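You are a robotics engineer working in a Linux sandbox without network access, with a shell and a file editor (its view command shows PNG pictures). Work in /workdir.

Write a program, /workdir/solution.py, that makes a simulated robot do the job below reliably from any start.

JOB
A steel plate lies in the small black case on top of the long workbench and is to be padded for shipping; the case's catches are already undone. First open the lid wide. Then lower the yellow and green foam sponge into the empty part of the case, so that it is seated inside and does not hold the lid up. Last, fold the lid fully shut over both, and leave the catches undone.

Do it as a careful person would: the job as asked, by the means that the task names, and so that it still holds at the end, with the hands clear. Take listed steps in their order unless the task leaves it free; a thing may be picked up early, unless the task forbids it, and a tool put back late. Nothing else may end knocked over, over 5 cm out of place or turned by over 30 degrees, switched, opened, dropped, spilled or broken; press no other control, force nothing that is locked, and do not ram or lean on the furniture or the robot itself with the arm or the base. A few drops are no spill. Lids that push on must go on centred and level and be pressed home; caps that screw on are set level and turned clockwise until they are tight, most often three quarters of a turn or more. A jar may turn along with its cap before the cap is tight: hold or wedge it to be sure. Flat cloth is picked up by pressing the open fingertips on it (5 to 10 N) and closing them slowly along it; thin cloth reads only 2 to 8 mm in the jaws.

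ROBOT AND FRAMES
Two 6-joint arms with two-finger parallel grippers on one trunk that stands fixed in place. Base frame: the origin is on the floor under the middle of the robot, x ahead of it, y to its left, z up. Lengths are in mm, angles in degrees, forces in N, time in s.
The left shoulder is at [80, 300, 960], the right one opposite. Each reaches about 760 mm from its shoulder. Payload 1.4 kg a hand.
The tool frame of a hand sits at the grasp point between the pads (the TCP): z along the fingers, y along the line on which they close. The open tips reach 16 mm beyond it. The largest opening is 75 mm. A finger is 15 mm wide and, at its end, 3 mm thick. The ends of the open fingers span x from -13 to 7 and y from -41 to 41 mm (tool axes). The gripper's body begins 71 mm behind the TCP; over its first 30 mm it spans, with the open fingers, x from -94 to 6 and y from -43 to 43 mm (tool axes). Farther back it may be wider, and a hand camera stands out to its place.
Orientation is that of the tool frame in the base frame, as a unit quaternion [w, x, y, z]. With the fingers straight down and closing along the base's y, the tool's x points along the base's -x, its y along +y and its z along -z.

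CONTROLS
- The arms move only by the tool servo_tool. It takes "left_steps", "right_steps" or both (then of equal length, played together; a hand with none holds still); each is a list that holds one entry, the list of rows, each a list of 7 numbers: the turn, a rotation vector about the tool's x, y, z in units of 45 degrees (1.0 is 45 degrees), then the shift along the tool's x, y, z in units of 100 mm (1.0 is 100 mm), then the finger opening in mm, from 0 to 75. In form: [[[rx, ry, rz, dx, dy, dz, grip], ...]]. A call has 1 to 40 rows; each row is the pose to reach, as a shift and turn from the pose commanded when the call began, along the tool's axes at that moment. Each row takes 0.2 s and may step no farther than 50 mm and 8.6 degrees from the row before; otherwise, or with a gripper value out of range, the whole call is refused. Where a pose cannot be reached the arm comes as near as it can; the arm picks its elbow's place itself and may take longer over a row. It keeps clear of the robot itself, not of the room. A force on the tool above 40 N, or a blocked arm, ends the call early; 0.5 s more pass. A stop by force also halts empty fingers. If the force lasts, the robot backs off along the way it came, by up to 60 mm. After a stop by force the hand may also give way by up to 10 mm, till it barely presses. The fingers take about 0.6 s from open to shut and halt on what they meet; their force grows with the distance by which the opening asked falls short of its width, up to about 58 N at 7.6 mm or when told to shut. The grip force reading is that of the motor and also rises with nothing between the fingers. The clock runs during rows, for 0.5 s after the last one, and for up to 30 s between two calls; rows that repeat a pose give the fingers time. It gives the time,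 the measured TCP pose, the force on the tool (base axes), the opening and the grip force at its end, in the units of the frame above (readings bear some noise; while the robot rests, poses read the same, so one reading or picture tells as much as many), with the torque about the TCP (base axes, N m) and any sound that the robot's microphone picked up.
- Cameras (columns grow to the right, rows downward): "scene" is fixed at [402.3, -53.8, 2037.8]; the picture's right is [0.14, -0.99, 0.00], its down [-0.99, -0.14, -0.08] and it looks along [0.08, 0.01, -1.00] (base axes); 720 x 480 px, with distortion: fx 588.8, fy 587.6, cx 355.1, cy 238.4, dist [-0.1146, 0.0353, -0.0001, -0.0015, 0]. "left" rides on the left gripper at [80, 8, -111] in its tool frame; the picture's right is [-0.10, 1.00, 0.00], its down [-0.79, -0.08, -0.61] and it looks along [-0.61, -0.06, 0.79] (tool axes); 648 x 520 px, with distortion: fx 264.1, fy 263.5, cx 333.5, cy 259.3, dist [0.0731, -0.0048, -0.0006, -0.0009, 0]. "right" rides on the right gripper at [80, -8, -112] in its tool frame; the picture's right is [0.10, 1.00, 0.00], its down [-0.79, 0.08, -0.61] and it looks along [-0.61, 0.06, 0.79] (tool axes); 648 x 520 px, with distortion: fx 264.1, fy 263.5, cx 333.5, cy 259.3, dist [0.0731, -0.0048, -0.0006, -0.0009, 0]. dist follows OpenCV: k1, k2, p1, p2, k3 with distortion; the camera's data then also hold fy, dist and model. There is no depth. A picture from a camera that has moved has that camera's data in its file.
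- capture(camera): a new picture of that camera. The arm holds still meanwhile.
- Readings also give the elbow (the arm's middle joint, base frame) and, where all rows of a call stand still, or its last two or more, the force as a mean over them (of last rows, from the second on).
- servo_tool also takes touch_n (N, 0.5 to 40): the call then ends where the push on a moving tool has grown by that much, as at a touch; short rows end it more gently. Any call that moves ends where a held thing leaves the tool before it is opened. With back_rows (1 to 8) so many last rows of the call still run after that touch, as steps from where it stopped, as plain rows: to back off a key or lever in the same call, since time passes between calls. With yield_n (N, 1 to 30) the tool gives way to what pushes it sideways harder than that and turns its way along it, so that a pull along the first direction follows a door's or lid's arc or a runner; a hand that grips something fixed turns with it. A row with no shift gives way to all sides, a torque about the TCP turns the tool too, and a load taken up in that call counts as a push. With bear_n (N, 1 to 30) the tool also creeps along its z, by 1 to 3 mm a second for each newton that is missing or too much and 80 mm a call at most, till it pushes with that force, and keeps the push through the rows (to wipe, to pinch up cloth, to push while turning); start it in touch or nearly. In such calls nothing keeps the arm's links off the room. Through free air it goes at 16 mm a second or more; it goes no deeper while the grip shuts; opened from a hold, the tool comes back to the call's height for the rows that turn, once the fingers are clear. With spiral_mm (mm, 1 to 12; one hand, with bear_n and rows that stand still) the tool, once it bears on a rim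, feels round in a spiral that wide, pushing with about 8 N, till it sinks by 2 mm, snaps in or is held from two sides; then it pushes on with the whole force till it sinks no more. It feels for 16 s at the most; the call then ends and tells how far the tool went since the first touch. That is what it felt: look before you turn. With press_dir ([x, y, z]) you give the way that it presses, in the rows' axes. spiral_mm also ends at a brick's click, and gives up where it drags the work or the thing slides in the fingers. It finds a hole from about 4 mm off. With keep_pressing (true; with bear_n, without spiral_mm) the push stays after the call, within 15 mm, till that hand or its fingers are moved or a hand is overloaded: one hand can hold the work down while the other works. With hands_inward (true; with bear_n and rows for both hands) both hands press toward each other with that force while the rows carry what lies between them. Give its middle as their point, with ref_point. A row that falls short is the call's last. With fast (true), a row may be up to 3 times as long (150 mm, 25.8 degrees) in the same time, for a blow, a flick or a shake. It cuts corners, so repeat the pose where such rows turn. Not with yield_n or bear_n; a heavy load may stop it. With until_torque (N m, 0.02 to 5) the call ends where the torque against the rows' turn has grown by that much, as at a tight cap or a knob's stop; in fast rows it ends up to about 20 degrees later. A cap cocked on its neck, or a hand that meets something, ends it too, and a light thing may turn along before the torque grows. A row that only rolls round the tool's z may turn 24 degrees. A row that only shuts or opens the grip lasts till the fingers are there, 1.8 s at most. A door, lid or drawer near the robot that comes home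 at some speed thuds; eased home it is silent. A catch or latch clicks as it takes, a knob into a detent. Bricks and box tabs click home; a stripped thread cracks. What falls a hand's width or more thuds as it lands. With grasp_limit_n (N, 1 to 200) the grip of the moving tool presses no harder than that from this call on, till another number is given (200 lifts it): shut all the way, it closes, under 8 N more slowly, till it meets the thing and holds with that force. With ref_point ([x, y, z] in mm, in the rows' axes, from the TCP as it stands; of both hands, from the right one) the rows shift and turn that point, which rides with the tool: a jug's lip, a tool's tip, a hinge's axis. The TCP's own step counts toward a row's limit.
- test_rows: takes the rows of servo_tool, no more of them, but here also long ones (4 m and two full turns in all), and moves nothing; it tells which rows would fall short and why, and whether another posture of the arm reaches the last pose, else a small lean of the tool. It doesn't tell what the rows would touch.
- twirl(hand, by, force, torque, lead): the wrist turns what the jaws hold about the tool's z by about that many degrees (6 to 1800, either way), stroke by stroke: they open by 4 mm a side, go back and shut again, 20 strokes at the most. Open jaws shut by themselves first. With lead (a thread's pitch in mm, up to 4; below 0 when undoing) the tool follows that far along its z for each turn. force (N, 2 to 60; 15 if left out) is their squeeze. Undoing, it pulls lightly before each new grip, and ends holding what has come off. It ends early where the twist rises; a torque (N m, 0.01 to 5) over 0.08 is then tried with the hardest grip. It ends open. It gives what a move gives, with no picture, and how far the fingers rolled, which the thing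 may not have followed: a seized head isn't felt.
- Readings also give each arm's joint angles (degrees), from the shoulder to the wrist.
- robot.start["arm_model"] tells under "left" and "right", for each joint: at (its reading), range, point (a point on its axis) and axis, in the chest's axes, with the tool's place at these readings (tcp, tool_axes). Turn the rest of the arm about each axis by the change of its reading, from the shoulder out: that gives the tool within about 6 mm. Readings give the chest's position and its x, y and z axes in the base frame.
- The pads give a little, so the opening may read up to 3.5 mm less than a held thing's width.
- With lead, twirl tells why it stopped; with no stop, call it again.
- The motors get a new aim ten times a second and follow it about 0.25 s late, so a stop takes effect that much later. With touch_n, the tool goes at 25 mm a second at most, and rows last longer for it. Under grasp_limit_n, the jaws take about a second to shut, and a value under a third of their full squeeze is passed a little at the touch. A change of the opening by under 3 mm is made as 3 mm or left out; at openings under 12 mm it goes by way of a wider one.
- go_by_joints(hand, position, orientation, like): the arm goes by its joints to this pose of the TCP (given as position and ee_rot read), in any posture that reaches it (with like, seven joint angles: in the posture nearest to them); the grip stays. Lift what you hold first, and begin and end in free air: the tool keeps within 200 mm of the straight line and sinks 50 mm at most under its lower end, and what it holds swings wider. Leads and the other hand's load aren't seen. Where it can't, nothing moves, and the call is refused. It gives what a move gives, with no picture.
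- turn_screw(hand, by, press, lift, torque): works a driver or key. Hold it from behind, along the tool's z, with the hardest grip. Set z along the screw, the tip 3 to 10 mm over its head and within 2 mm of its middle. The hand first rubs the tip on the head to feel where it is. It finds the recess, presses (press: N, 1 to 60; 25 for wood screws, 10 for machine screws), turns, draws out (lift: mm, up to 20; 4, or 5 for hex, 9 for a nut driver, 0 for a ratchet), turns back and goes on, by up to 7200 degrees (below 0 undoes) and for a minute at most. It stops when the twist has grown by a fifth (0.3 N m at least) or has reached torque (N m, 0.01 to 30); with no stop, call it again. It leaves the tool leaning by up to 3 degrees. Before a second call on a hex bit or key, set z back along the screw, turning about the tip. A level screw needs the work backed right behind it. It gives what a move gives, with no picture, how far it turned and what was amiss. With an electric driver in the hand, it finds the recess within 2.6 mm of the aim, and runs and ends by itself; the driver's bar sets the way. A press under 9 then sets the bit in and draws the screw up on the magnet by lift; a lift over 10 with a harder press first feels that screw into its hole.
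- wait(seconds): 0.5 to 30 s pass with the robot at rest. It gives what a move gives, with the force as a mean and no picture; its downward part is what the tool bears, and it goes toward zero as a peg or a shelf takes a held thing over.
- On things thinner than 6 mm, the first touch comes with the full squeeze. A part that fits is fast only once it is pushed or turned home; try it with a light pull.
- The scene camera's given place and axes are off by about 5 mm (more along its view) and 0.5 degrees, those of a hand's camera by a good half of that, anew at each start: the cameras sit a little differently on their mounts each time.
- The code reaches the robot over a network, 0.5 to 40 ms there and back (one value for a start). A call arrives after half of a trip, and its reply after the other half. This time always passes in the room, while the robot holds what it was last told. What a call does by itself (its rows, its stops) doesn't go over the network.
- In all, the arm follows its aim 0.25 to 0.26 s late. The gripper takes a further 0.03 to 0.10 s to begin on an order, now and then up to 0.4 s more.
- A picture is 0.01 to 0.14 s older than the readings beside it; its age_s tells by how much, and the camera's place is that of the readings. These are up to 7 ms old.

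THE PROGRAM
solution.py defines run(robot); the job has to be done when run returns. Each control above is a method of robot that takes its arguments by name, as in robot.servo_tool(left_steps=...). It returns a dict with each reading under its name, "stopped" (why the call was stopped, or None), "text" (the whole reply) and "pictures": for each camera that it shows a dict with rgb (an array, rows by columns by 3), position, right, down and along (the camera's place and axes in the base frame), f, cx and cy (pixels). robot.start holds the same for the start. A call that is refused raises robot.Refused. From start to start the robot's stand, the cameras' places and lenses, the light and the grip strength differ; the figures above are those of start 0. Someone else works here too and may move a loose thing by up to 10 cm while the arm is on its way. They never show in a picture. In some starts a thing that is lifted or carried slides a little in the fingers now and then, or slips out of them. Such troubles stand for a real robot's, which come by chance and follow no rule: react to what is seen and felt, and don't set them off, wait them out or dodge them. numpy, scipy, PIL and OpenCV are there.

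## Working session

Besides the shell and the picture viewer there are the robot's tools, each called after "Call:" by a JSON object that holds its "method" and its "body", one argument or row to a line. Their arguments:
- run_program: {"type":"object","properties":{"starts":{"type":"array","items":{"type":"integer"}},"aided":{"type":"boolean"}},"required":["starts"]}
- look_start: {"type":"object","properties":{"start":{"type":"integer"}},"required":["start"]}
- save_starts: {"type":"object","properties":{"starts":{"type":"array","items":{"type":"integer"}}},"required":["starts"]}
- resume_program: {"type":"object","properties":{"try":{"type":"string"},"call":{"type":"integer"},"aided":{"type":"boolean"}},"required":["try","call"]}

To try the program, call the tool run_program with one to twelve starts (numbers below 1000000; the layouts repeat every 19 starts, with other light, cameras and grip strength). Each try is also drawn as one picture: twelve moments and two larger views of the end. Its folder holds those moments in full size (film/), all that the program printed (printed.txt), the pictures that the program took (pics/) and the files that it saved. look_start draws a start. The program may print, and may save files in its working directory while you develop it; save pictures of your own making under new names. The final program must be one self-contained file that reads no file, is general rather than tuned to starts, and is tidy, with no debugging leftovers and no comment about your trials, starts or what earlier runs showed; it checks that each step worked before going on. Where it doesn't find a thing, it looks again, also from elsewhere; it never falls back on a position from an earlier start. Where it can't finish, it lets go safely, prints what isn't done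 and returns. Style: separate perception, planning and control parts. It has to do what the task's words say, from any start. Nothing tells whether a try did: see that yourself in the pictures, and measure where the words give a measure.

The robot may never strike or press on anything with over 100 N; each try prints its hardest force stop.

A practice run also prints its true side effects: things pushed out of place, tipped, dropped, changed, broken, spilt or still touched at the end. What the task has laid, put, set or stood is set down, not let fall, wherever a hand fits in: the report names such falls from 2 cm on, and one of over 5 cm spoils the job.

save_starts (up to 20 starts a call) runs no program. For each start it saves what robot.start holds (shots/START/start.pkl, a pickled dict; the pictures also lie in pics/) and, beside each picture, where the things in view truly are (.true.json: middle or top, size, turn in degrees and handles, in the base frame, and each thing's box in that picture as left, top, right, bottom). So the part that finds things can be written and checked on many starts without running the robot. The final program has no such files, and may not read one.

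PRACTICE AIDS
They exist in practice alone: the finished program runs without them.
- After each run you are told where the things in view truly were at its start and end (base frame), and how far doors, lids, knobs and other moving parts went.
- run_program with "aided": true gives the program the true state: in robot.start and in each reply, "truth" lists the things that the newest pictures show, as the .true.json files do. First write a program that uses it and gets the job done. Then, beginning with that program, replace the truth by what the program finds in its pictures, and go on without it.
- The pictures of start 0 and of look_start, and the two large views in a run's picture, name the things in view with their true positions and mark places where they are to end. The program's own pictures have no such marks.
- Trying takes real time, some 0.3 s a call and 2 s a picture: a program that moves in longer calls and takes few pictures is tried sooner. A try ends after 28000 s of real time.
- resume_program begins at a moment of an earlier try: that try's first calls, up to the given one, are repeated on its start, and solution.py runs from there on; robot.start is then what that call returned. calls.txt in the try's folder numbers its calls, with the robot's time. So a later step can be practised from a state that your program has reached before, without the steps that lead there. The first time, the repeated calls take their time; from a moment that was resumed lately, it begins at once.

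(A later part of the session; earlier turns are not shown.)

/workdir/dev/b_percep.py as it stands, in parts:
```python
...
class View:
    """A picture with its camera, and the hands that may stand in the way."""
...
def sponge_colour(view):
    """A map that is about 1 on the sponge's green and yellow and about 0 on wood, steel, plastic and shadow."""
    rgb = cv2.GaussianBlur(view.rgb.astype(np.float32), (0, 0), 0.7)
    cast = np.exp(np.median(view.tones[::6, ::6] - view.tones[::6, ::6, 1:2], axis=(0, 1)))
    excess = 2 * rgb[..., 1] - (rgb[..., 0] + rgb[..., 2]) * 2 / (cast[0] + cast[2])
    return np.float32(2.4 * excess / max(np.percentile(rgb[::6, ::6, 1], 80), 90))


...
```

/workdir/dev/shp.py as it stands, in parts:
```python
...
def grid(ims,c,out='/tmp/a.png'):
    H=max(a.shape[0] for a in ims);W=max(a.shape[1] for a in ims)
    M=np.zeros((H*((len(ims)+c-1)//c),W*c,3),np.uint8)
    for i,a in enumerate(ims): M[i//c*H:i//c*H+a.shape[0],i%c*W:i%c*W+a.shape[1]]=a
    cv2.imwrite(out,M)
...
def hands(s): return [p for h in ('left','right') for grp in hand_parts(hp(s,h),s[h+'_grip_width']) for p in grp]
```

```bash
cd /workdir; cat dev/p.sh dev/mk.sh; ls runs runs/014_start1 runs/014_start1/film; dev/p.sh 200
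```

```text
#!/bin/bash
d=$(ls -d /workdir/runs/* | tail -1); echo $d; sed -E 's/ q\[[^]]*\]//' $d/printed.txt | cut -c1-${1:-170}
#!/bin/bash
cd /workdir/dev; cat "$@" > ../solution.py; python3 -m py_compile ../solution.py
runs:
002_start0
003_start0
004_start0
005_start0
006_start0
007_start0
008_start0
009_start0
010_start0
011_start0
012_start0
013_start0
014_start1

runs/014_start1:
calls.txt
film
film.png
pics
printed.txt
snap002_left.pkl
snap004_right.pkl
snap005_scene.pkl
snap007_right.pkl
snap009_left.pkl
snap011_left.pkl
snap018_right.pkl
snap021_right.pkl
snap027_right.pkl
snap030_scene.pkl
snap032_left.pkl
snap034_left.pkl
snap038_left.pkl
snap041_left.pkl
snap043_left.pkl
snap047_left.pkl
snap053_scene.pkl
snap054_right.pkl
snap059_right.pkl
snap064_right.pkl
snap071_right.pkl
solution.py
state.pkl

runs/014_start1/film:
00_0s.png
01_6s.png
02_20s.png
03_33s.png
04_46s.png
05_59s.png
06_65s.png
07_80s.png
08_91s.png
09_99s.png
10_116s.png
11_128s.png
/workdir/runs/014_start1
    fit_mount [-2.7 -0.8 -0.9] 0.99
#1 t2.6 l [ 269.7  399.7 1016.1] err[-0.3 -0.3  1.1] 0.6 g75.1/0.0 lid=-0 sp=[470, 90, 936],None case=[571, -103, 939],-152
    fit_mount [-0.  -0.1  1.6] 0.69
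#3 t5.4 r [ 270.3 -399.9 1015.1] err[0.3 0.1 0.1] 0.3 g75.1/0.2 lid=-0 sp=[470, 90, 936],None case=[571, -103, 939],-152
    fit_mount [ 0.2 -0.2  1.7] 0.96
    fit_case [0. 0. 0.] [0. 0. 0.] ang 0.0 m 0.00 pivot in case [  0. 110.   0.]
    fit_case [0. 0. 0.] [0. 0. 0.] ang 0.0 m 0.00 pivot in case [  0. 110.   0.]
    fit_case [ -6. -10.  -0.] [ 0. -0.  4.] ang -0.0 m 0.97 pivot in case [ 10. 116.   0.]
    fit_case [-6.  -9.9 -0. ] [-0. -0.  4.] ang -0.0 m 0.78 pivot in case [-10.  104.1   0. ]
#6 t11.6 r [ 363.3 -168.4 1023.2] err[0.5 0.5 4.1] 0.4 g58.0/0.2 lid=-0 sp=[470, 90, 936],None case=[571, -103, 939],-152
    fit_case [-5.3  9.6  4.2] [-0.9 -2.4  0.8] ang 0.0 m 0.93 pivot in case [-215.4  164.6   60.7]
#8 t15.8 l [ 502.4   32.4 1041.1] err[0.6 2.9 3.1] 1.0 g49.9/0.1 lid=-0 sp=[470, 90, 936],None case=[571, -103, 939],-152
    fit_case [-4.1 -2.8  5.4] [-0.3 -3.5 -2.5] ang 0.0 m 0.98 pivot in case [  6.5 288.2  77.5]
#10 t20.3 l [ 520.6  -17.5 1027.4] err[-0.7  2.2  7.7] 0.7 g49.9/0.1 lid=-0 sp=[470, 90, 936],None case=[571, -103, 939],-152
    fit_case [-2.5  4.4 -1.6] [ 0.  -0.4  0.3] ang -0.0 m 0.97 pivot in case [  1.1 230.7  63.8]
#12 t21.7 l [ 523.2  -18.9 1003.4] err[0.3 1.9 6.1] 0.4 g49.9/0.1 lid=-0 sp=[470, 90, 936],None case=[571, -103, 939],-152
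#13 t23.2 l [525.7 -23.8 988.5] err[0.9 1.6 9.1] 0.8 g49.9/0.1 lid=-0 sp=[470, 90, 936],None case=[571, -103, 939],-152
#14 t24.1 l [524.7 -23.5 985.2] err[0.4 1.7 8.2] 0.6 g49.9/0.2 lid=-0 sp=[470, 90, 936],None case=[571, -103, 939],-152
    tip [ -0.1 226.   -8.2] felt [ 0.1 -1.7 -0.9]
#15 t26.6 l [526.7 -29.  990.1] err[-2.9 11.  -8.1] 2.9 g50.2/1.1 lid=-0 sp=[470, 90, 936],None case=[571, -103, 939],-152
    tip [ -0.4 220.   -3.5] felt [ 0.  -4.2 -0.4]
#16 t29.6 l [ 527.6  -30.5 1001.7] err[ -1.8  11.6 -22.2] 4.8 g50.2/1.2 lid=1.7 sp=[470, 90, 936],None case=[571, -103, 939],-152
    tip [  0.3 217.7   8. ] felt [ 0.1 -3.8  1. ]
#17 t33.1 l [ 531.9  -43.5 1063.1] err[ 2.5  7.5 -5.9] 1.5 g50.2/0.6 lid=18.8 sp=[470, 90, 936],None case=[571, -103, 939],-152
    tip [  3.1 200.7  68.9] felt [-0.9 -1.2 -0. ]
    fit_case [-0.5  0.3  0.7] [-0.6  0.1 -0.2] ang 18.8 m 0.99 pivot in case [-215.3  164.5   57.4]
#19 t34.6 r [ 379.3 -152.3 1031.8] err[-1.6 -1.6 -4.4] 0.6 g58.0/0.0 lid=18.8 sp=[470, 90, 936],None case=[571, -103, 939],-152
#20 t35.9 r [ 394.4 -143.3 1036.1] err[-1.2 -1.4 -4.8] 0.8 g58.0/0.0 lid=18.8 sp=[470, 90, 936],None case=[571, -103, 939],-152
    fit_case [ 1.6 -0.2 -1.4] [-0.2 -0.1 -0.1] ang 19.4 m 0.98 pivot in case [-176.8  171.6   73.7]
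#22 t38.3 r [ 434.6 -122.2 1040.3] err[-2.  -0.9 -2.1] 0.5 g58.0/0.1 lid=18.8 sp=[470, 90, 936],None case=[571, -103, 939],-152
#23 t39.2 r [ 434.6 -122.  1040.3] err[-2.  -0.7 -2.1] 0.5 g31.0/0.1 lid=18.9 sp=[470, 90, 936],None case=[571, -103, 939],-152
#24 t42.2 l [ 494.6   31.2 1067.8] err[ 3.2 -3.4 -3.3] 0.3 g49.9/0.2 lid=18.2 sp=[470, 90, 936],None case=[571, -103, 939],-152
#25 t46.3 l [ 271.5  398.9 1015.4] err[ 1.5 -1.1  0.4] 0.5 g75.1/0.1 lid=18.2 sp=[470, 90, 936],None case=[571, -103, 939],-152
#26 t53.0 r [ 499.7 -248.8 1150.8] err[-3.3  3.5 -4. ] 0.5 g31.0/0.4 lid=75.7 sp=[470, 90, 936],None case=[571, -103, 939],-152
    fit_case [ 5.8 -1.6 -1.5] [-1.3 -0.4 -0.1] ang 76.7 m 0.96 pivot in case [-136.5   27.6  182.7]
#28 t58.9 r [ 545.  -322.3 1149.4] err[-1.9  2.1 -0.2] 0.1 g31.0/0.1 lid=101.7 sp=[470, 90, 936],None case=[571, -103, 939],-152
#29 t60.0 r [ 545.1 -322.3 1149.5] err[-1.8  2.1 -0.1] 0.1 g58.0/0.2 lid=105 sp=[470, 90, 936],None case=[571, -103, 939],-152
    fit_case [-0.1  0.2 -0.3] [-0.  -0.  -0.1] ang 105.0 m 0.93 pivot in case [  0.  109.8   0.3]
    empty_span (np.float64(-145.0), np.float64(9.0))
    fit_sponge [472.3  85.2 936. ] d[-1.5  0.3  0. ] rot [-0.   0.   1.8] m 0.93
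    fit_sponge [473.7  83.7 936. ] d[ 0.1 -1.4  0. ] rot [-0.   0.   8.9] m 0.71
    fit_sponge [474.6  84.2 936. ] d[ 0.8 -0.8  0. ] rot [ -0.    0.  170.6] m 0.64
    tilt 48
#31 t63.7 l [ 390.8   85.2 1017.1] err[-1.5  2.5 -0.4] 0.3 g75.1/0.0 lid=105 sp=[470, 90, 936],None case=[571, -103, 939],-152
    fit_sponge [468.9  81.6 945.8] d[-9.8  5.8  9.8] rot [ -1.5   1.6 174.7] m 0.77
    fit_sponge [461.2  81.4 949.4] d[-18.6   1.2  13.4] rot [ 0.1  1.  -1.7] m 0.98
    fit_sponge [474.7  73.1 943.7] d[-1.  -2.2  7.7] rot [  0.   -0.2 153.2] m 0.32
#33 t65.2 l [421.9  84.6 996. ] err[-4.5  2.2 -1.3] 0.5 g75.1/0.0 lid=105 sp=[470, 90, 936],None case=[571, -103, 939],-152
    fit_sponge [459.3  85.5 949.1] d[-1.9  4.  -0.4] rot [ 0.2  2.  -2.2] m 0.84
#35 t66.8 l [435.4  85.4 984.3] err[-3.8  1.2 -0.2] 0.4 g75.1/0.0 lid=105 sp=[470, 90, 936],None case=[571, -103, 939],-152
#36 t68.3 l [442.9  84.  966.8] err[-0.7 -1.   5.3] 0.7 g75.1/0.1 lid=105 sp=[470, 90, 936],None case=[571, -103, 939],-152
#37 t69.2 l [439.8  86.2 959.4] err[-1.2 -0.5  2.3] 0.4 g75.1/0.0 lid=105 sp=[470, 90, 936],None case=[571, -103, 939],-152
    fit_sponge [459.6  85.6 946.5] d[ 0.3  0.2 -2.6] rot [ 0.3  1.6 -2.2] m 0.62
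    tool in sponge [-20.1  -0.1  12.4]
#39 t74.1 l [442.6  84.7 961.4] err[ 1.6 -2.   4.3] 0.8 g32.2/6.8 lid=105 sp=[471, 89, 937],None case=[571, -103, 939],-152
#40 t75.9 l [439.1  86.8 975. ] err[-1.9  0.1 -7.1] 0.9 g29.3/6.6 lid=105 sp=[469, 91, 948],None case=[571, -103, 939],-152
    fit_sponge [454.8  83.7 957.1] d[-0.9 -4.2 -2.5] rot [ 5.8 -0.5  2.3] m 0.29
#42 t79.9 l [ 456.9   80.5 1003.4] err[-1.5 -0.2  1.2] 0.5 g29.3/6.7 lid=105 sp=[465, 57, 978],None case=[571, -103, 939],-152
    fit_case [-1.3 -0.3  4.6] [-0.1 -3.7 -2.4] ang 105.0 m 1.00 pivot in case [-14.9 350.7  41. ]
#44 t81.2 l [ 461.1   73.8 1006.8] err[-1.9  2.2  0.7] 0.6 g29.3/6.2 lid=105 sp=[470, 52, 982],None case=[571, -103, 939],-152
#45 t85.1 l [ 522.8  -65.4 1007.8] err[-0.7  2.9 -3.1] 0.4 g29.3/6.8 lid=105 sp=[530, -83, 975],None case=[571, -103, 939],-152
REACH left hand out of reach, approached as far as the arm can row 4 (row 4: the arm can't take that pose from this posture; short by 10.0 mm and 0.0 degrees)
#46 t86.4 l [ 508.5  -89.2 1001. ] err[0. 0. 0.] 0.0 g29.3/6.6 lid=105 sp=[521, -111, 990],None case=[571, -103, 939],-152
    fit_sponge [ 510.5 -104.8  981.1] d[-0.5  0.5 -2.3] rot [  2.9  -2.3 -63.8] m 0.38
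#48 t88.2 l [ 499.7 -113.5  984.6] err[ 0.5  0.3 -1.8] 0.4 g29.3/6.6 lid=105 sp=[511, -133, 954],None case=[571, -103, 939],-152
#49 t90.1 l [ 502.2 -116.2  974.3] err[ 2.1 -2.   9. ] 1.4 g29.3/6.4 lid=105 sp=[513, -135, 944],None case=[571, -103, 939],-152
    sponge in case [-66.6 139.5 -11.1] felt [-0.1 -0.  -0.7]
#50 t91.4 l [ 501.4 -115.7  971.8] err[ 1.3 -1.5  6.5] 1.3 g74.8/0.1 lid=105 sp=[512, -136, 941],None case=[571, -103, 939],-152
#51 t93.7 l [ 488.6 -100.5 1046.4] err[-0.5 -2.2 18.6] 2.7 g74.8/0.0 lid=105 sp=[512, -136, 941],None case=[571, -103, 939],-152
#52 t98.8 l [ 270.7  396.  1014.4] err[ 0.7 -4.  -0.6] 2.4 g74.8/0.0 lid=105 sp=[512, -136, 941],None case=[571, -103, 939],-152
    fit_case [-0.  -0.1 -0.3] [-0. -0.  0.] ang 105.0 m 0.91 pivot in case [  0.1 110.1   0.3]
    fit_sponge [ 516.7 -141.2  941. ] d[ 0.4 -0.1  0. ] rot [  0.    0.  118.5] m 0.65
    fit_sponge [ 516.1 -142.4  941. ] d[ 0.1 -1.5  0. ] rot [  0.   0. 107.] m 0.65
    fit_sponge [ 514.6 -140.2  941. ] d[-1.2  0.2 -0. ] rot [ -0.   -0.  130.8] m 0.44
    seated True [-67.  127.2 -16.4]
    fit_case [ 1.9 -6.2 -5. ] [ 0.5  0.4 -0.4] ang 105.0 m 0.97 pivot in case [-130.   -53.5  182. ]
#55 t100.3 r [ 548.6 -329.5 1143.9] err[-1.4  2.2  0.7] 0.1 g58.0/0.0 lid=105 sp=[512, -136, 941],None case=[571, -103, 939],-152
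#56 t101.2 r [ 548.5 -330.2 1143.9] err[-1.5  1.5  0.7] 0.1 g31.0/0.0 lid=105 sp=[512, -136, 941],None case=[571, -103, 939],-152
#58 t111.5 r [ 441.4 -125.7 1010.7] err[-1.   0.8 -3.2] 1.4 g31.0/0.3 lid=11 sp=[512, -136, 941],None case=[571, -103, 939],-152
    fit_case [-0.5 -0.1  1.8] [ 0.1 -0.2 -0.1] ang 12.4 m 0.71 pivot in case [-131.   177.6   53.1]
    fit_case [-2.6 -1.4  0.1] [-0.1 -0.3 -0.3] ang 12.9 m 0.71 pivot in case [-132.9  180.    55. ]
    fit_case [-1.8 -1.3  0.8] [-0.1 -0.4 -0.3] ang 12.8 m 0.72 pivot in case [-131.6  173.5   53.9]
    fit_case [-5.3 -1.9  1.5] [0.9 0.1 0.6] ang 11.0 m 0.82 pivot in case [-126.1  177.1   48.4]
    fit_case [-1.4  2.2  5.4] [ 0.7 -0.   0.5] ang 11.4 m 0.84 pivot in case [-127.   172.9   49.3]
#60 t113.9 r [ 418.1 -130.7  990.1] err[ -0.6  -0.3 -12.9] 2.7 g31.0/0.4 lid=3.4 sp=[512, -136, 941],None case=[571, -103, 939],-152
#61 t115.0 r [ 416.2 -131.9  993.7] err[ -2.2  -2.4 -17.1] 3.1 g31.0/0.7 lid=4.2 sp=[512, -136, 941],None case=[571, -103, 939],-152
#62 t116.2 r [ 416.  -131.5  994.8] err[ -3.6  -3.8 -20.9] 3.7 g31.0/1.0 lid=4.4 sp=[512, -136, 941],None case=[571, -103, 939],-152
#63 t117.3 r [ 417.2 -130.9  997. ] err[ -3.7  -4.7 -22.8] 4.1 g31.0/0.9 lid=5.1 sp=[512, -136, 941],None case=[571, -103, 939],-152
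    fit_case [-2.3  2.4  3.1] [0.3 0.2 0.5] ang 5.4 m 0.87 pivot in case [-150.2  177.4   33.2]
#65 t119.1 r [ 415.9 -126.   996.6] err[  0.6  -4.9 -12.8] 3.2 g31.0/0.7 lid=5.1 sp=[512, -136, 941],None case=[571, -103, 939],-152
#66 t120.4 r [ 412.4 -124.   991.6] err[ 0.6 -3.  -9.8] 2.5 g31.0/0.5 lid=3.4 sp=[512, -136, 941],None case=[571, -103, 939],-152
#67 t121.5 r [ 411.  -124.1  990.3] err[-0.1 -1.7 -7.1] 2.0 g31.0/0.1 lid=3 sp=[512, -136, 941],None case=[571, -103, 939],-152
#68 t122.7 r [ 411.4 -125.1  988. ] err[-0.1 -1.3 -6.5] 1.8 g31.0/0.1 lid=2.2 sp=[512, -136, 941],None case=[571, -103, 939],-152
#69 t124.8 r [ 393.4 -133.8  991. ] err[ 1.1  0.7 -3. ] 0.8 g31.0/0.0 lid=-0 sp=[512, -136, 941],None case=[571, -103, 939],-152
#70 t126.3 r [ 359.1 -158.9 1011.2] err[1.  1.3 3.2] 0.7 g58.0/0.0 lid=-0 sp=[512, -136, 941],None case=[571, -103, 939],-152
    fit_case [-2.2  1.5  0.5] [0.4 0.3 0.3] ang 0.0 m 0.93 pivot in case [-213.1  178.1   48.3]
#72 t127.7 r [ 345.  -206.7 1063.2] err[ 0.6  0.2 -4.2] 0.3 g58.0/0.1 lid=-0 sp=[512, -136, 941],None case=[571, -103, 939],-152
```

View /workdir/runs/014_start1/film.png

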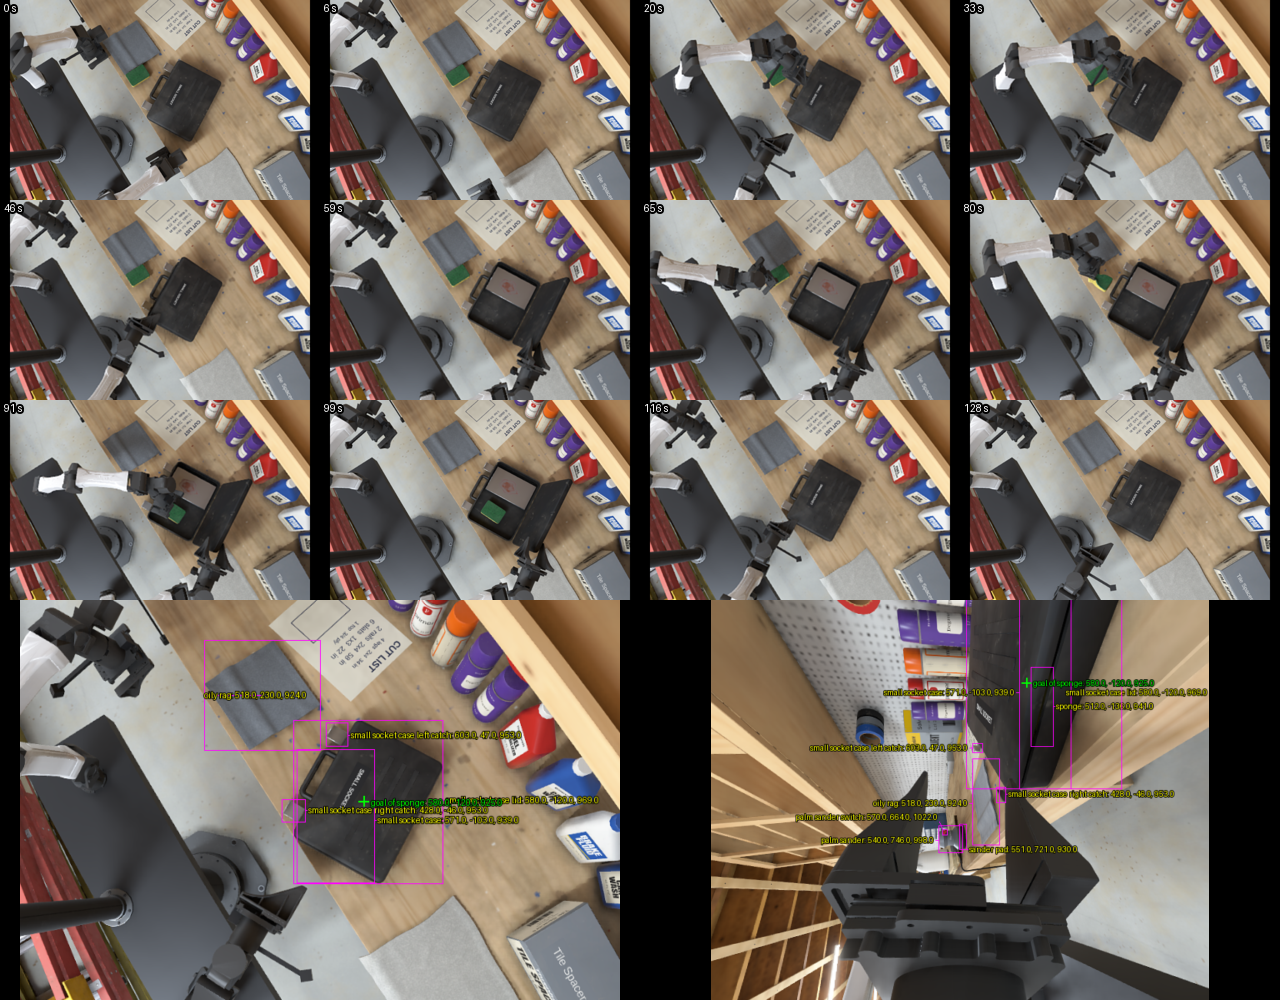

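```bash
cd /workdir; ls runs/014_start1/pics | head -60; cat dev/mont.py; cat dev/shp.py
```

```text
000_left.json
000_left.png
000_right.json
000_right.png
000_scene.json
000_scene.png
002_left.json
002_left.png
005_right.json
005_right.png
006_scene.json
006_scene.png
009_right.json
009_right.png
011_left.json
011_left.png
014_left.json
014_left.png
023_right.json
023_right.png
026_right.json
026_right.png
035_right.json
035_right.png
039_scene.json
039_scene.png
041_left.json
041_left.png
044_left.json
044_left.png
048_left.json
048_left.png
052_left.json
052_left.png
055_left.json
055_left.png
060_left.json
060_left.png
068_scene.json
068_scene.png
069_right.json
069_right.png
075_right.json
075_right.png
081_right.json
081_right.png
089_right.json
089_right.png
import sys,cv2,numpy as np
# usage: mont.py out gamma cols scale files...
out,g,cols,sc=sys.argv[1],float(sys.argv[2]),int(sys.argv[3]),float(sys.argv[4])
ims=[]
for f in sys.argv[5:]:
    a=cv2.imread(f); a=(255*(a/255.)**g).astype(np.uint8)
    a=cv2.resize(a,None,fx=sc,fy=sc,interpolation=cv2.INTER_AREA if sc<1 else cv2.INTER_CUBIC)
    cv2.putText(a,'/'.join(f.split('/')[-3:]),(4,14),0,.45,(0,255,255),1); ims.append(a)
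H=max(a.shape[0] for a in ims);W=max(a.shape[1] for a in ims)
M=np.zeros((H*((len(ims)+cols-1)//cols),W*cols,3),np.uint8)
for i,a in enumerate(ims): M[i//cols*H:i//cols*H+a.shape[0],i%cols*W:i%cols*W+a.shape[1]]=a
cv2.imwrite(out,M)
for f in ('a_geom.py','b_shapes.py','b_percep.py'): exec(open('/workdir/dev/'+f).read())
import pickle, time, glob
from scipy.optimize import least_squares
from scipy.sparse import lil_matrix
np.set_printoptions(precision=2, suppress=True, linewidth=170)
def hp(s,h):
    w,x,y,z=s[h+'_ee_rot']; return frame(Rotation.from_quat([x,y,z,w]).as_matrix(),s[h+'_position'])
def edge_pts(view,parts,others,edges,reach=3):
    points,normals,owners=silhouette(view,parts,others)
    px=view.project(points); out=view.project(points+.5*normals)-px; out/=norm(out,axis=1,keepdims=True)
    off=np.arange(-reach-1.5,reach+1.6,.5); E=edges(view,px[:,None]+off[:,None]*out[:,None]); off=off[3:-3]
    k=E.argmax(1); q=E.max(1); ok=(q>.25)&(k>0)&(k<len(off)-1)
    i=np.arange(len(k))[ok]; k=k[ok]; a,b,c=E[i,k-1],E[i,k],E[i,k+1]
    r=off[k]+.25*(a-c)/np.minimum(a-2*b+c,-1e-6)
    uv=px[ok]+r[:,None]*out[ok]
    K=np.array([[view.focal[0],0,view.centre[0]],[0,view.focal[1],view.centre[1]],[0,0,1]])
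    xy=cv2.undistortPointsIter(uv[:,None],K,view.distortion,None,None,(3,30,1e-8))[:,0]
    return np.c_[xy,np.ones(len(xy))],uv,owners[ok],points[ok]
def sdist(view,corners,rays):
    # signed angular distance (px) of rays from the cone round the corners (camera frame)
    L=apply(inverse(view.pose),corners); L/=norm(L,axis=1,keepdims=True)
    h=ConvexHull(np.vstack([L,[0,0,0]])); pl=h.equations[(h.simplices==len(L)).any(1),:3]
    return ((rays/norm(rays,axis=1,keepdims=True))@pl.T).max(1)*view.focal[0]
def solve(obs,corners_fn,p0,psig,nsig):
    # obs: (view,rays,owners,ctx,n0); corners_fn(p,ctx,n)->list of corner arrays
    k=len(p0); m=len(obs[0][4])
    def f(x):
        r=[(x[:k]-p0)/psig]
        for i,(v,rays,own,ctx,n0) in enumerate(obs):
            n=x[k+i*m:k+i*m+m]; C=corners_fn(x[:k],ctx,n); d=np.zeros(len(rays))
            for j,c in enumerate(C):
                if (own==j).any(): d[own==j]=sdist(v,c,rays[own==j])
            r+=[np.sign(d)*np.sqrt(np.log1p((d/.7)**2))*.6,n/(nsig(ctx) if callable(nsig) else nsig)]
        return np.concatenate(r)
    x0=np.concatenate([p0]+[o[4] for o in obs]); S=lil_matrix((len(f(x0)),len(x0)),dtype=int); S[:,:k]=1; a=k
    for i,o in enumerate(obs): b=a+len(o[1])+m; S[a:b,k+i*m:k+i*m+m]=1; a=b
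    from scipy.optimize._numdiff import approx_derivative
    def jac(x): return approx_derivative(f,x,'2-point',abs_step=.02,sparsity=S).toarray()
    r=least_squares(f,x0,jac,max_nfev=15)
    print('cost',round(r.cost,1),'n',len(r.fun))
    return r.x[:k],r.x[k:].reshape(-1,m)
def draw(view,parts,others,sc=1.,crop=None):
    im=(255*(view.rgb[...,::-1]/255.)**.7).astype(np.uint8); o=np.zeros(2)
    if crop: im=im[crop[1]:crop[1]+crop[3],crop[0]:crop[0]+crop[2]]; o=np.array(crop[:2])
    im=cv2.resize(im,None,fx=sc,fy=sc,interpolation=cv2.INTER_CUBIC)
    for q in view.project(silhouette(view,parts,others)[0]): cv2.circle(im,tuple(((q-o+.5)*sc).astype(int)),1,(0,0,255),-1)
    return im
def grid(ims,c,out='/tmp/a.png'):
    H=max(a.shape[0] for a in ims);W=max(a.shape[1] for a in ims)
    M=np.zeros((H*((len(ims)+c-1)//c),W*c,3),np.uint8)
    for i,a in enumerate(ims): M[i//c*H:i//c*H+a.shape[0],i%c*W:i%c*W+a.shape[1]]=a
    cv2.imwrite(out,M)
def mount_of(n,h):
    s=pickle.load(open(f'/workdir/shots/{n}/start.pkl','rb')); return fit_mount(s['pictures'][h],hp(s,h),s[h+'_grip_width'])
def hands(s): return [p for h in ('left','right') for grp in hand_parts(hp(s,h),s[h+'_grip_width']) for p in grp]
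```

Call:
{"method": "run_program", "body": {
  "starts": [2,3,4],
  "aided": true
}}

```text
start 2: the program ran to its end; ended at 124 s after 73 calls; force stops 0; side effects: none; picture: runs/015_start2/film.png
truly, at the start (base frame, mm): small socket case lid middle [530.0, -20.0, 969.0], turned to -0.0 degrees (shut 0.0, open 105.0); sponge middle [420.0, 190.0, 936.0]; oily rag middle [468.0, 330.0, 924.0], its own corners [[563.0, 432.0, 923.0], [367.0, 426.0, 925.0], [372.0, 229.0, 924.0], [569.0, 232.0, 923.0]], 100% lying open; bench mat middle [442.0, -551.0, 920.0], its own corners [[574.0, -297.0, 923.0], [326.0, -297.0, 903.0], [327.0, -797.0, 892.0], [567.0, -798.0, 923.0]], 96% lying open; small socket case right catch middle [378.0, 54.0, 953.0], turned to 80.0 degrees (shut 0.0, open 80.0); small socket case left catch middle [553.0, 147.0, 953.0], turned to 80.0 degrees (shut 0.0, open 80.0); small socket case middle [521.0, -3.0, 939.0], turned -152.0 degrees; paper cut list middle [710.0, 360.0, 920.0], its own corners [[787.0, 519.0, 920.0], [575.0, 474.0, 920.0], [633.0, 201.0, 920.0], [845.0, 246.0, 920.0]], 100% lying open
truly, at the end (base frame, mm): small socket case lid middle [530.0, -20.0, 969.0], turned to -0.0 degrees (shut 0.0, open 105.0); sponge middle [460.0, -39.0, 941.0]; small socket case top [530.0, -20.0, 925.0], turned -152.0 degrees; small socket case right catch middle [378.0, 54.0, 953.0], turned to 80.0 degrees (shut 0.0, open 80.0); oily rag middle [468.0, 330.0, 924.0], its own corners [[563.0, 432.0, 923.0], [367.0, 426.0, 925.0], [372.0, 229.0, 924.0], [569.0, 232.0, 923.0]], 100% lying open; small socket case middle [521.0, -3.0, 939.0], turned -152.0 degrees; steel plate middle [591.0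, 12.0, 931.0], turned -62.0 degrees; small socket case left catch middle [553.0, 147.0, 953.0], turned to 80.0 degrees (shut 0.0, open 80.0); palm sander switch middle [520.0, 764.0, 1022.0], turned to -0.0 degrees (shut 0.0, open 50.0)
truly, parts that move: small socket case lid turns from 0 (shut) to 105 (open) degrees: -0 at the start, -0 to 105 on the way, -0 at the end; small socket case right catch turns from 0 (shut) to 80 (open) degrees: 80 at the start, 80 to 80 on the way, 80 at the end; small socket case left catch turns from 0 (shut) to 80 (open) degrees: 80 at the start, 80 to 80 on the way, 80 at the end; palm sander switch turns from 0 (shut) to 50 (open) degrees: -0 at the start, -0 to -0 on the way, -0 at the end
-0.2  0.1] ang 12.8 m 0.72 pivot in case [-132.5  170.1   57.4]
    fit_case [-2.2  1.1 -5.4] [0.  0.1 0.3] ang 12.1 m 0.76 pivot in case [-130.1  173.4   54.9]
    fit_case [ 1.8  3.5 -0.3] [-0.1  0.   0.2] ang 12.2 m 0.71 pivot in case [-130.3  170.9   55.1]
    fit_case [ 1.7  2.8 -2.4] [-0.1  0.1  0.3] ang 12.4 m 0.72 pivot in case [-131.9  178.3   56.6]
    fit_case [2.2 1.  0.5] [-0.1 -0.1  0.2] ang 13.1 m 0.72 pivot in case [-133.9  175.9   58.9]
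#62 t110.9 r [353.5 -21.4 996.2] err[ 0.7 -1.1 -6.9] 1.6 g31.1/0.5 lid=7.5 sp=[460, -39, 941],None case=[521, -3, 939],-152
#63 t111.8 r [353.2 -21.2 996.4] err[ 1.1 -1.2 -9.2] 1.6 g31.1/0.3 lid=7.5 sp=[460, -39, 941],None case=[521, -3, 939],-152
#64 t112.8 r [353.  -21.3 996.3] err[  1.4  -1.4 -11.7] 1.7 g31.1/0.9 lid=7.5 sp=[460, -39, 941],None case=[521, -3, 939],-152
#65 t113.8 r [351.5 -21.7 996. ] err[  0.3  -2.  -14.5] 2.4 g31.1/0.5 lid=7.1 sp=[460, -39, 941],None case=[521, -3, 939],-152
    fit_case [-0.9  1.7 -1.4] [ 0.  -0.1 -0.1] ang 5.0 m 0.82 pivot in case [-151.2  179.1   37.4]
#67 t115.9 r [347.4 -17.7 990.4] err[ 1.1 -3.2 -6.4] 1.6 g31.1/0.3 lid=5.7 sp=[460, -39, 941],None case=[521, -3, 939],-152
#68 t117.2 r [346.9 -15.6 985.7] err[ 1.2 -2.1 -4.5] 1.3 g31.1/0.8 lid=4.3 sp=[460, -39, 941],None case=[521, -3, 939],-152
#69 t118.2 r [346.6 -15.9 983.8] err[ 1.1 -1.7 -3.6] 1.2 g31.1/0.2 lid=3.7 sp=[460, -39, 941],None case=[521, -3, 939],-152
#70 t120.3 r [328.2 -23.7 984.8] err[ 2.1  1.  -2.8] 0.6 g31.1/0.1 lid=-0 sp=[460, -39, 941],None case=[521, -3, 939],-152
#71 t121.9 r [ 296.4  -50.8 1005.7] err[1.8 1.7 1.1] 0.6 g58.1/0.0 lid=-0 sp=[460, -39, 941],None case=[521, -3, 939],-152
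    fit_case [-1.1  0.6 -2.5] [-0.2 -0.1  0.2] ang -2.9 m 0.70 pivot in case [-212.8  179.6   49.3]
    fit_case [-0.5 -1.4 -4.6] [-0.3 -0.1 -0.1] ang -1.8 m 0.77 pivot in case [-216.8  184.2   51. ]
    fit_case [-0.3 -0.8 -3.8] [-0.3 -0.3 -0. ] ang -2.8 m 0.71 pivot in case [-215.3  176.9   50.7]
    fit_case [-2.1 -1.2 -6.2] [-0.2  0.1 -0.1] ang -3.0 m 0.70 pivot in case [-211.1  180.6   47.9]
    fit_case [0.  2.6 0.5] [-0.3  0.6  0.5] ang -1.6 m 0.64 pivot in case [-210.4  175.9   46.5]
    fit_case [ 1.   0.2 -2.1] [-0.4 -0.   0.1] ang -2.5 m 0.77 pivot in case [-212.1  185.4   48.4]
    fit_case [-0.1  2.2  1.1] [ 0.  -0.3  0.4] ang -2.8 m 0.67 pivot in case [-214.5  178.9   50.7]
#73 t124.0 r [ 291.8 -102.3 1062.7] err[-0.6 -1.3 -4.8] 0.2 g58.1/0.1 lid=-0 sp=[460, -39, 941],None case=[521, -3, 939],-152

start 3: the program crashed; ended at 62 s after 31 calls; force stops 0; side effects: none; picture: runs/015_start3/film.png
truly, at the start (base frame, mm): small socket case lid middle [580.0, -70.0, 969.0], turned to -0.0 degrees (shut 0.0, open 105.0); sponge middle [470.0, 140.0, 936.0]; oily rag middle [518.0, 280.0, 924.0], its own corners [[613.0, 382.0, 923.0], [417.0, 376.0, 925.0], [422.0, 179.0, 924.0], [619.0, 182.0, 923.0]], 100% lying open; small socket case right catch middle [428.0, 4.0, 953.0], turned to 80.0 degrees (shut 0.0, open 80.0); bench mat middle [492.0, -601.0, 920.0], its own corners [[624.0, -347.0, 923.0], [376.0, -347.0, 903.0], [377.0, -847.0, 892.0], [617.0, -848.0, 923.0]], 96% lying open; small socket case middle [571.0, -53.0, 939.0], turned -152.0 degrees; small socket case left catch middle [603.0, 97.0, 953.0], turned to 80.0 degrees (shut 0.0, open 80.0); steel plate middle [641.0, -38.0, 931.0], turned -62.0 degrees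; nailer case left catch middle [546.0, -181.0, 540.0], turned to -0.0 degrees (shut 0.0, open 80.0); nailer case right catch middle [546.0, -459.0, 540.0], turned to -0.0 degrees (shut 0.0, open 80.0)
truly, at the end (base frame, mm): small socket case lid middle [650.0, -202.0, 1061.0], turned to 105.0 degrees (shut 0.0, open 105.0); sponge middle [470.0, 140.0, 936.0]; small socket case top [580.0, -70.0, 925.0], turned -152.0 degrees; small socket case right catch middle [428.0, 4.0, 953.0], turned to 80.0 degrees (shut 0.0, open 80.0); oily rag middle [518.0, 280.0, 924.0], its own corners [[613.0, 382.0, 923.0], [417.0, 376.0, 925.0], [422.0, 179.0, 924.0], [619.0, 182.0, 923.0]], 100% lying open; small socket case left catch middle [603.0, 97.0, 953.0], turned to 80.0 degrees (shut 0.0, open 80.0); small socket case middle [571.0, -53.0, 939.0], turned -152.0 degrees; steel plate middle [641.0, -38.0, 931.0], turned -62.0 degrees; bench mat middle [492.0, -601.0, 920.0], its own corners [[624.0, -347.0, 923.0], [376.0, -347.0, 903.0], [377.0, -847.0, 892.0], [617.0, -848.0, 923.0]], 96% lying open; paper cut list middle [760.0, 310.0, 920.0], its own corners [[837.0, 469.0, 920.0], [625.0, 424.0, 920.0], [683.0, 151.0, 920.0], [895.0, 196.0, 920.0]], 100% lying open; tile spacers box middle [744.0, -604.0, 970.0], turned -94.0 degrees; car wash bottle middle [945.0, -277.0, 1027.0], turned -67.0 degrees; brake fluid bottle middle [934.0, -406.0, 1027.0], turned -85.0 degrees; fuel stabilizer bottle middle [941.0, -149.0, 1027.0], turned -111.0 degrees
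truly, parts that move: small socket case lid turns from 0 (shut) to 105 (open) degrees: -0 at the start, -0 to 105 on the way, 105 at the end; small socket case right catch turns from 0 (shut) to 80 (open) degrees: 80 at the start, 80 to 80 on the way, 80 at the end; small socket case left catch turns from 0 (shut) to 80 (open) degrees: 80 at the start, 80 to 80 on the way, 80 at the end; nailer case left catch turns from 0 (shut) to 80 (open) degrees: -0 at the start, -0 to -0 on the way, -0 at the end; nailer case right catch turns from 0 (shut) to 80 (open) degrees: -0 at the start, -0 to -0 on the way, -0 at the end; palm sander switch turns from 0 (shut) to 50 (open) degrees: -0 at the start, -0 to -0 on the way, -0 at the end
r[-3.  -1.3 -4.9] 1.0 g58.0/0.0 lid=17.3 sp=[470, 140, 936],None case=[571, -53, 939],-152
#22 t38.0 r [ 438.   -74.1 1030.3] err[-2.8 -0.9 -3.1] 0.5 g31.0/0.1 lid=17.3 sp=[470, 140, 936],None case=[571, -53, 939],-152
#23 t40.8 l [ 497.5   80.3 1070.2] err[ 4.9 -1.4 -4.3] 0.3 g50.0/0.0 lid=16.7 sp=[470, 140, 936],None case=[571, -53, 939],-152
#24 t44.5 l [ 271.1  399.7 1013.9] err[ 1.1 -0.3 -1.1] 0.7 g75.0/0.0 lid=16.7 sp=[470, 140, 936],None case=[571, -53, 939],-152
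#25 t51.5 r [ 503.4 -209.7 1143.6] err[-2.6  1.8 -2.7] 0.6 g31.0/0.6 lid=77.8 sp=[470, 140, 936],None case=[571, -53, 939],-152
    fit_case [ 6.6  0.5 -3.4] [-0.7 -0.2 -0.2] ang 77.9 m 0.99 pivot in case [-138.6   23.8  185.5]
#27 t57.4 r [ 546.5 -280.9 1133.4] err[-1.3  1.8 -1.7] 0.5 g31.0/0.1 lid=105 sp=[470, 140, 936],None case=[571, -53, 939],-152
#28 t59.0 r [ 546.4 -280.1 1133.5] err[-1.4  2.6 -1.6] 0.5 g58.0/0.1 lid=105 sp=[470, 140, 936],None case=[571, -53, 939],-152
    fit_case [-0.5 -0.3  0. ] [0.  0.  0.1] ang 105.0 m 0.96 pivot in case [  0.6 110.   -0. ]
    empty_span (np.float64(-145.0), np.float64(9.0))
    fit_sponge [471.6 149.9 936. ] d[-0.7 -0.4  0. ] rot [-0.  -0.  -2.2] m 1.00
    fit_sponge [472.3 150.3 936. ] d[0.3 0.3 0. ] rot [ -0.   0. 172.] m 0.86
    fit_sponge [471.6 152.  936. ] d[-0.1  1.1  0. ] rot [ 0.  -0.  10.2] m 0.73
    tilt 40
#30 t62.3 l [ 388.3  155.7 1015.2] err[-3.4  2.8 -2.3] 0.9 g75.0/0.0 lid=105 sp=[470, 140, 936],None case=[571, -53, 939],-152
    fit_sponge [493.8 120.5 939.6] d[-9.8 -2.7  3.6] rot [-1.9 -1.4 -1.4] m 0.52
    fit_sponge [496.7 118.8 937.2] d[-6.4  0.6  1.2] rot [ -1.    3.2 176.9] m 0.51
    fit_sponge [499.6 116.4 933.7] d[-0.8 -0.3 -2.4] rot [  1.1   0.5 146. ] m 0.30
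Traceback (most recent call last):
  File "solution.py", line 781, in run
    job.bed_sponge()
    ~~~~~~~~~~~~~~^^
  File "solution.py", line 755, in bed_sponge
    self.place_sponge(self.pick_sponge(sponge))
                      ~~~~~~~~~~~~~~~~^^^^^^^^
  File "solution.py", line 715, in pick_sponge
    sponge = facing(seen, sponge[:3, 0])
  File "solution.py", line 452, in facing
    return sponge if sponge[:3, 0] @ direction > 0 else sponge @ turn(Z, 180)
                     ~~~~~~^^^^^^^
TypeError: 'NoneType' object is not subscriptable

start 4: the program crashed; ended at 65 s after 31 calls; force stops 0; side effects: none; picture: runs/015_start4/film.png
truly, at the start (base frame, mm): small socket case lid middle [580.0, -120.0, 969.0], turned to -0.0 degrees (shut 0.0, open 105.0); sponge middle [470.0, 90.0, 936.0]; oily rag middle [518.0, 230.0, 924.0], its own corners [[613.0, 332.0, 923.0], [417.0, 326.0, 925.0], [422.0, 129.0, 924.0], [619.0, 132.0, 923.0]], 100% lying open; small socket case right catch middle [428.0, -46.0, 953.0], turned to 80.0 degrees (shut 0.0, open 80.0); small socket case middle [571.0, -103.0, 939.0], turned -152.0 degrees; small socket case left catch middle [603.0, 47.0, 953.0], turned to 80.0 degrees (shut 0.0, open 80.0); bench mat middle [492.0, -651.0, 920.0], its own corners [[624.0, -397.0, 923.0], [376.0, -397.0, 903.0], [377.0, -897.0, 892.0], [617.0, -898.0, 923.0]], 96% lying open; steel plate middle [641.0, -88.0, 931.0], turned -62.0 degrees; nailer case left catch middle [546.0, -231.0, 540.0], turned to -0.0 degrees (shut 0.0, open 80.0)
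truly, at the end (base frame, mm): small socket case lid middle [650.0, -252.0, 1061.0], turned to 105.0 degrees (shut 0.0, open 105.0); sponge middle [470.0, 90.0, 936.0]; small socket case top [580.0, -120.0, 925.0], turned -152.0 degrees; small socket case right catch middle [428.0, -46.0, 953.0], turned to 80.0 degrees (shut 0.0, open 80.0); oily rag middle [518.0, 230.0, 924.0], its own corners [[613.0, 332.0, 923.0], [417.0, 326.0, 925.0], [422.0, 129.0, 924.0], [619.0, 132.0, 923.0]], 100% lying open; small socket case left catch middle [603.0, 47.0, 953.0], turned to 80.0 degrees (shut 0.0, open 80.0); small socket case middle [571.0, -104.0, 939.0], turned -152.0 degrees; steel plate middle [641.0, -88.0, 931.0], turned -62.0 degrees; bench mat middle [492.0, -651.0, 920.0], its own corners [[624.0, -397.0, 923.0], [376.0, -397.0, 903.0], [377.0, -897.0, 892.0], [617.0, -898.0, 923.0]], 96% lying open; paper cut list middle [760.0, 260.0, 920.0], its own corners [[837.0, 419.0, 920.0], [625.0, 374.0, 920.0], [683.0, 101.0, 920.0], [895.0, 146.0, 920.0]], 100% lying open; tile spacers box middle [744.0, -654.0, 970.0], turned -94.0 degrees; car wash bottle middle [945.0, -327.0, 1027.0], turned -67.0 degrees; brake fluid bottle middle [934.0, -456.0, 1027.0], turned -85.0 degrees; fuel stabilizer bottle middle [941.0, -199.0, 1027.0], turned -111.0 degrees
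truly, parts that move: small socket case lid turns from 0 (shut) to 105 (open) degrees: -0 at the start, -0 to 105 on the way, 105 at the end; small socket case right catch turns from 0 (shut) to 80 (open) degrees: 80 at the start, 80 to 80 on the way, 80 at the end; small socket case left catch turns from 0 (shut) to 80 (open) degrees: 80 at the start, 80 to 80 on the way, 80 at the end; nailer case left catch turns from 0 (shut) to 80 (open) degrees: -0 at the start, -0 to -0 on the way, -0 at the end; palm sander switch turns from 0 (shut) to 50 (open) degrees: -0 at the start, -0 to -0 on the way, -0 at the end; sander pad turns from 0 (shut) to 360 (open) degrees: 0 at the start, 0 to 0 on the way, 0 at the end
.6] err[-2.3 -0.7 -4.5] 0.8 g58.0/0.1 lid=16.9 sp=[470, 90, 936],None case=[571, -103, 939],-152
#22 t39.1 r [ 445.4 -122.7 1016.6] err[-2.  -0.6 -4.5] 0.9 g31.0/0.0 lid=16.9 sp=[470, 90, 936],None case=[571, -104, 939],-152
#23 t42.1 l [ 489.7   33.8 1078.6] err[ 3.3 -1.9 -3.6] 0.3 g50.0/0.0 lid=15.6 sp=[470, 90, 936],None case=[571, -104, 939],-152
#24 t46.2 l [ 270.8  398.5 1014.1] err[ 0.8 -1.5 -0.9] 0.7 g75.1/0.1 lid=15.3 sp=[470, 90, 936],None case=[571, -104, 939],-152
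#25 t53.2 r [ 515.1 -253.  1133.9] err[-2.9  2.5 -3.3] 0.7 g31.0/0.1 lid=77 sp=[470, 90, 936],None case=[571, -104, 939],-152
    fit_case [-1.7 -0.8  0.8] [-0.3  0.1 -0.2] ang 78.1 m 0.94 pivot in case [-130.3   22.3  180.7]
#27 t59.0 r [ 551.  -325.4 1130. ] err[-2.2  1.9 -1.1] 0.5 g31.0/0.0 lid=103.4 sp=[470, 90, 936],None case=[571, -104, 939],-152
#28 t60.6 r [ 551.1 -325.  1130. ] err[-2.1  2.3 -1.1] 0.5 g58.0/0.1 lid=105 sp=[470, 90, 936],None case=[571, -104, 939],-152
    fit_case [1.4 0.9 0.1] [ 0.   0.  -0.2] ang 105.0 m 0.93 pivot in case [ -1.7 109.9  -0.1]
    empty_span (np.float64(-145.0), np.float64(9.0))
    fit_sponge [470.   87.1 936. ] d[0.4 0.  0. ] rot [ 0.   0.  -0.9] m 0.92
    fit_sponge [470.   87.3 936. ] d[-0.  -0.1  0. ] rot [  0.   -0.  171.5] m 0.65
    fit_sponge [469.9  87.6 936. ] d[0.1 0.6 0. ] rot [-0.  -0.   8.4] m 0.62
    tilt 48
#30 t64.5 l [ 387.6   89.9 1016. ] err[-2.4  1.5 -1.5] 0.7 g75.1/0.1 lid=105 sp=[470, 90, 936],None case=[571, -104, 939],-152
    fit_sponge [511.8  53.3 937.5] d[6.7 1.1 1.5] rot [  0.1   1.5 139.1] m 0.31
    fit_sponge [501.9  55.8 933.3] d[-1.3 -0.4 -2.8] rot [-1.2  0.7 96. ] m 0.52
    fit_sponge [502.7  56.2 932.7] d[-0.9 -1.5 -3.3] rot [-1.6  1.3 93.4] m 0.53
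Traceback (most recent call last):
  File "solution.py", line 781, in run
    job.bed_sponge()
    ~~~~~~~~~~~~~~^^
  File "solution.py", line 755, in bed_sponge
    self.place_sponge(self.pick_sponge(sponge))
                      ~~~~~~~~~~~~~~~~^^^^^^^^
  File "solution.py", line 715, in pick_sponge
    sponge = facing(seen, sponge[:3, 0])
  File "solution.py", line 452, in facing
    return sponge if sponge[:3, 0] @ direction > 0 else sponge @ turn(Z, 180)
                     ~~~~~~^^^^^^^
TypeError: 'NoneType' object is not subscriptable
```

```bash
cd /workdir; ls runs/015_start3/*.pkl runs/015_start2/*.pkl | tr '\n' ' '; cat > dev/u1.py <<'E'
exec(open('/workdir/dev/shp.py').read())
import sys
ims=[]
for f in sys.argv[1:]:
    s=pickle.load(open(f,'rb')); cam=f.split('_')[-1][:-4]
    v=View(s['pictures'][cam],hands(s))
    ims+= [v.rgb[...,::-1], cv2.applyColorMap(np.uint8(np.clip(sponge_colour(v)/2,0,1)*255),cv2.COLORMAP_JET)]
ims=[cv2.resize(a,None,fx=.65,fy=.65,interpolation=cv2.INTER_AREA) for a in ims]
grid(ims,4)
E
python3 dev/u1.py runs/015_start3/snap031_left.pkl runs/015_start4/snap031_left.pkl runs/014_start1/snap03[248]_left.pkl runs/014_start1/snap041_left.pkl
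```

```text
runs/015_start2/snap002_left.pkl runs/015_start2/snap004_right.pkl runs/015_start2/snap005_scene.pkl runs/015_start2/snap007_right.pkl runs/015_start2/snap009_left.pkl runs/015_start2/snap011_left.pkl runs/015_start2/snap017_right.pkl runs/015_start2/snap020_right.pkl runs/015_start2/snap026_right.pkl runs/015_start2/snap029_scene.pkl runs/015_start2/snap031_left.pkl runs/015_start2/snap033_left.pkl runs/015_start2/snap037_left.pkl runs/015_start2/snap040_left.pkl runs/015_start2/snap042_left.pkl runs/015_start2/snap047_left.pkl runs/015_start2/snap053_scene.pkl runs/015_start2/snap054_right.pkl runs/015_start2/snap061_right.pkl runs/015_start2/snap066_right.pkl runs/015_start2/snap072_right.pkl runs/015_start2/state.pkl runs/015_start3/snap002_left.pkl runs/015_start3/snap004_right.pkl runs/015_start3/snap005_scene.pkl runs/015_start3/snap007_right.pkl runs/015_start3/snap009_left.pkl runs/015_start3/snap011_left.pkl runs/015_start3/snap017_right.pkl runs/015_start3/snap020_right.pkl runs/015_start3/snap026_right.pkl runs/015_start3/snap029_scene.pkl runs/015_start3/snap031_left.pkl runs/015_start3/state.pkl 
```

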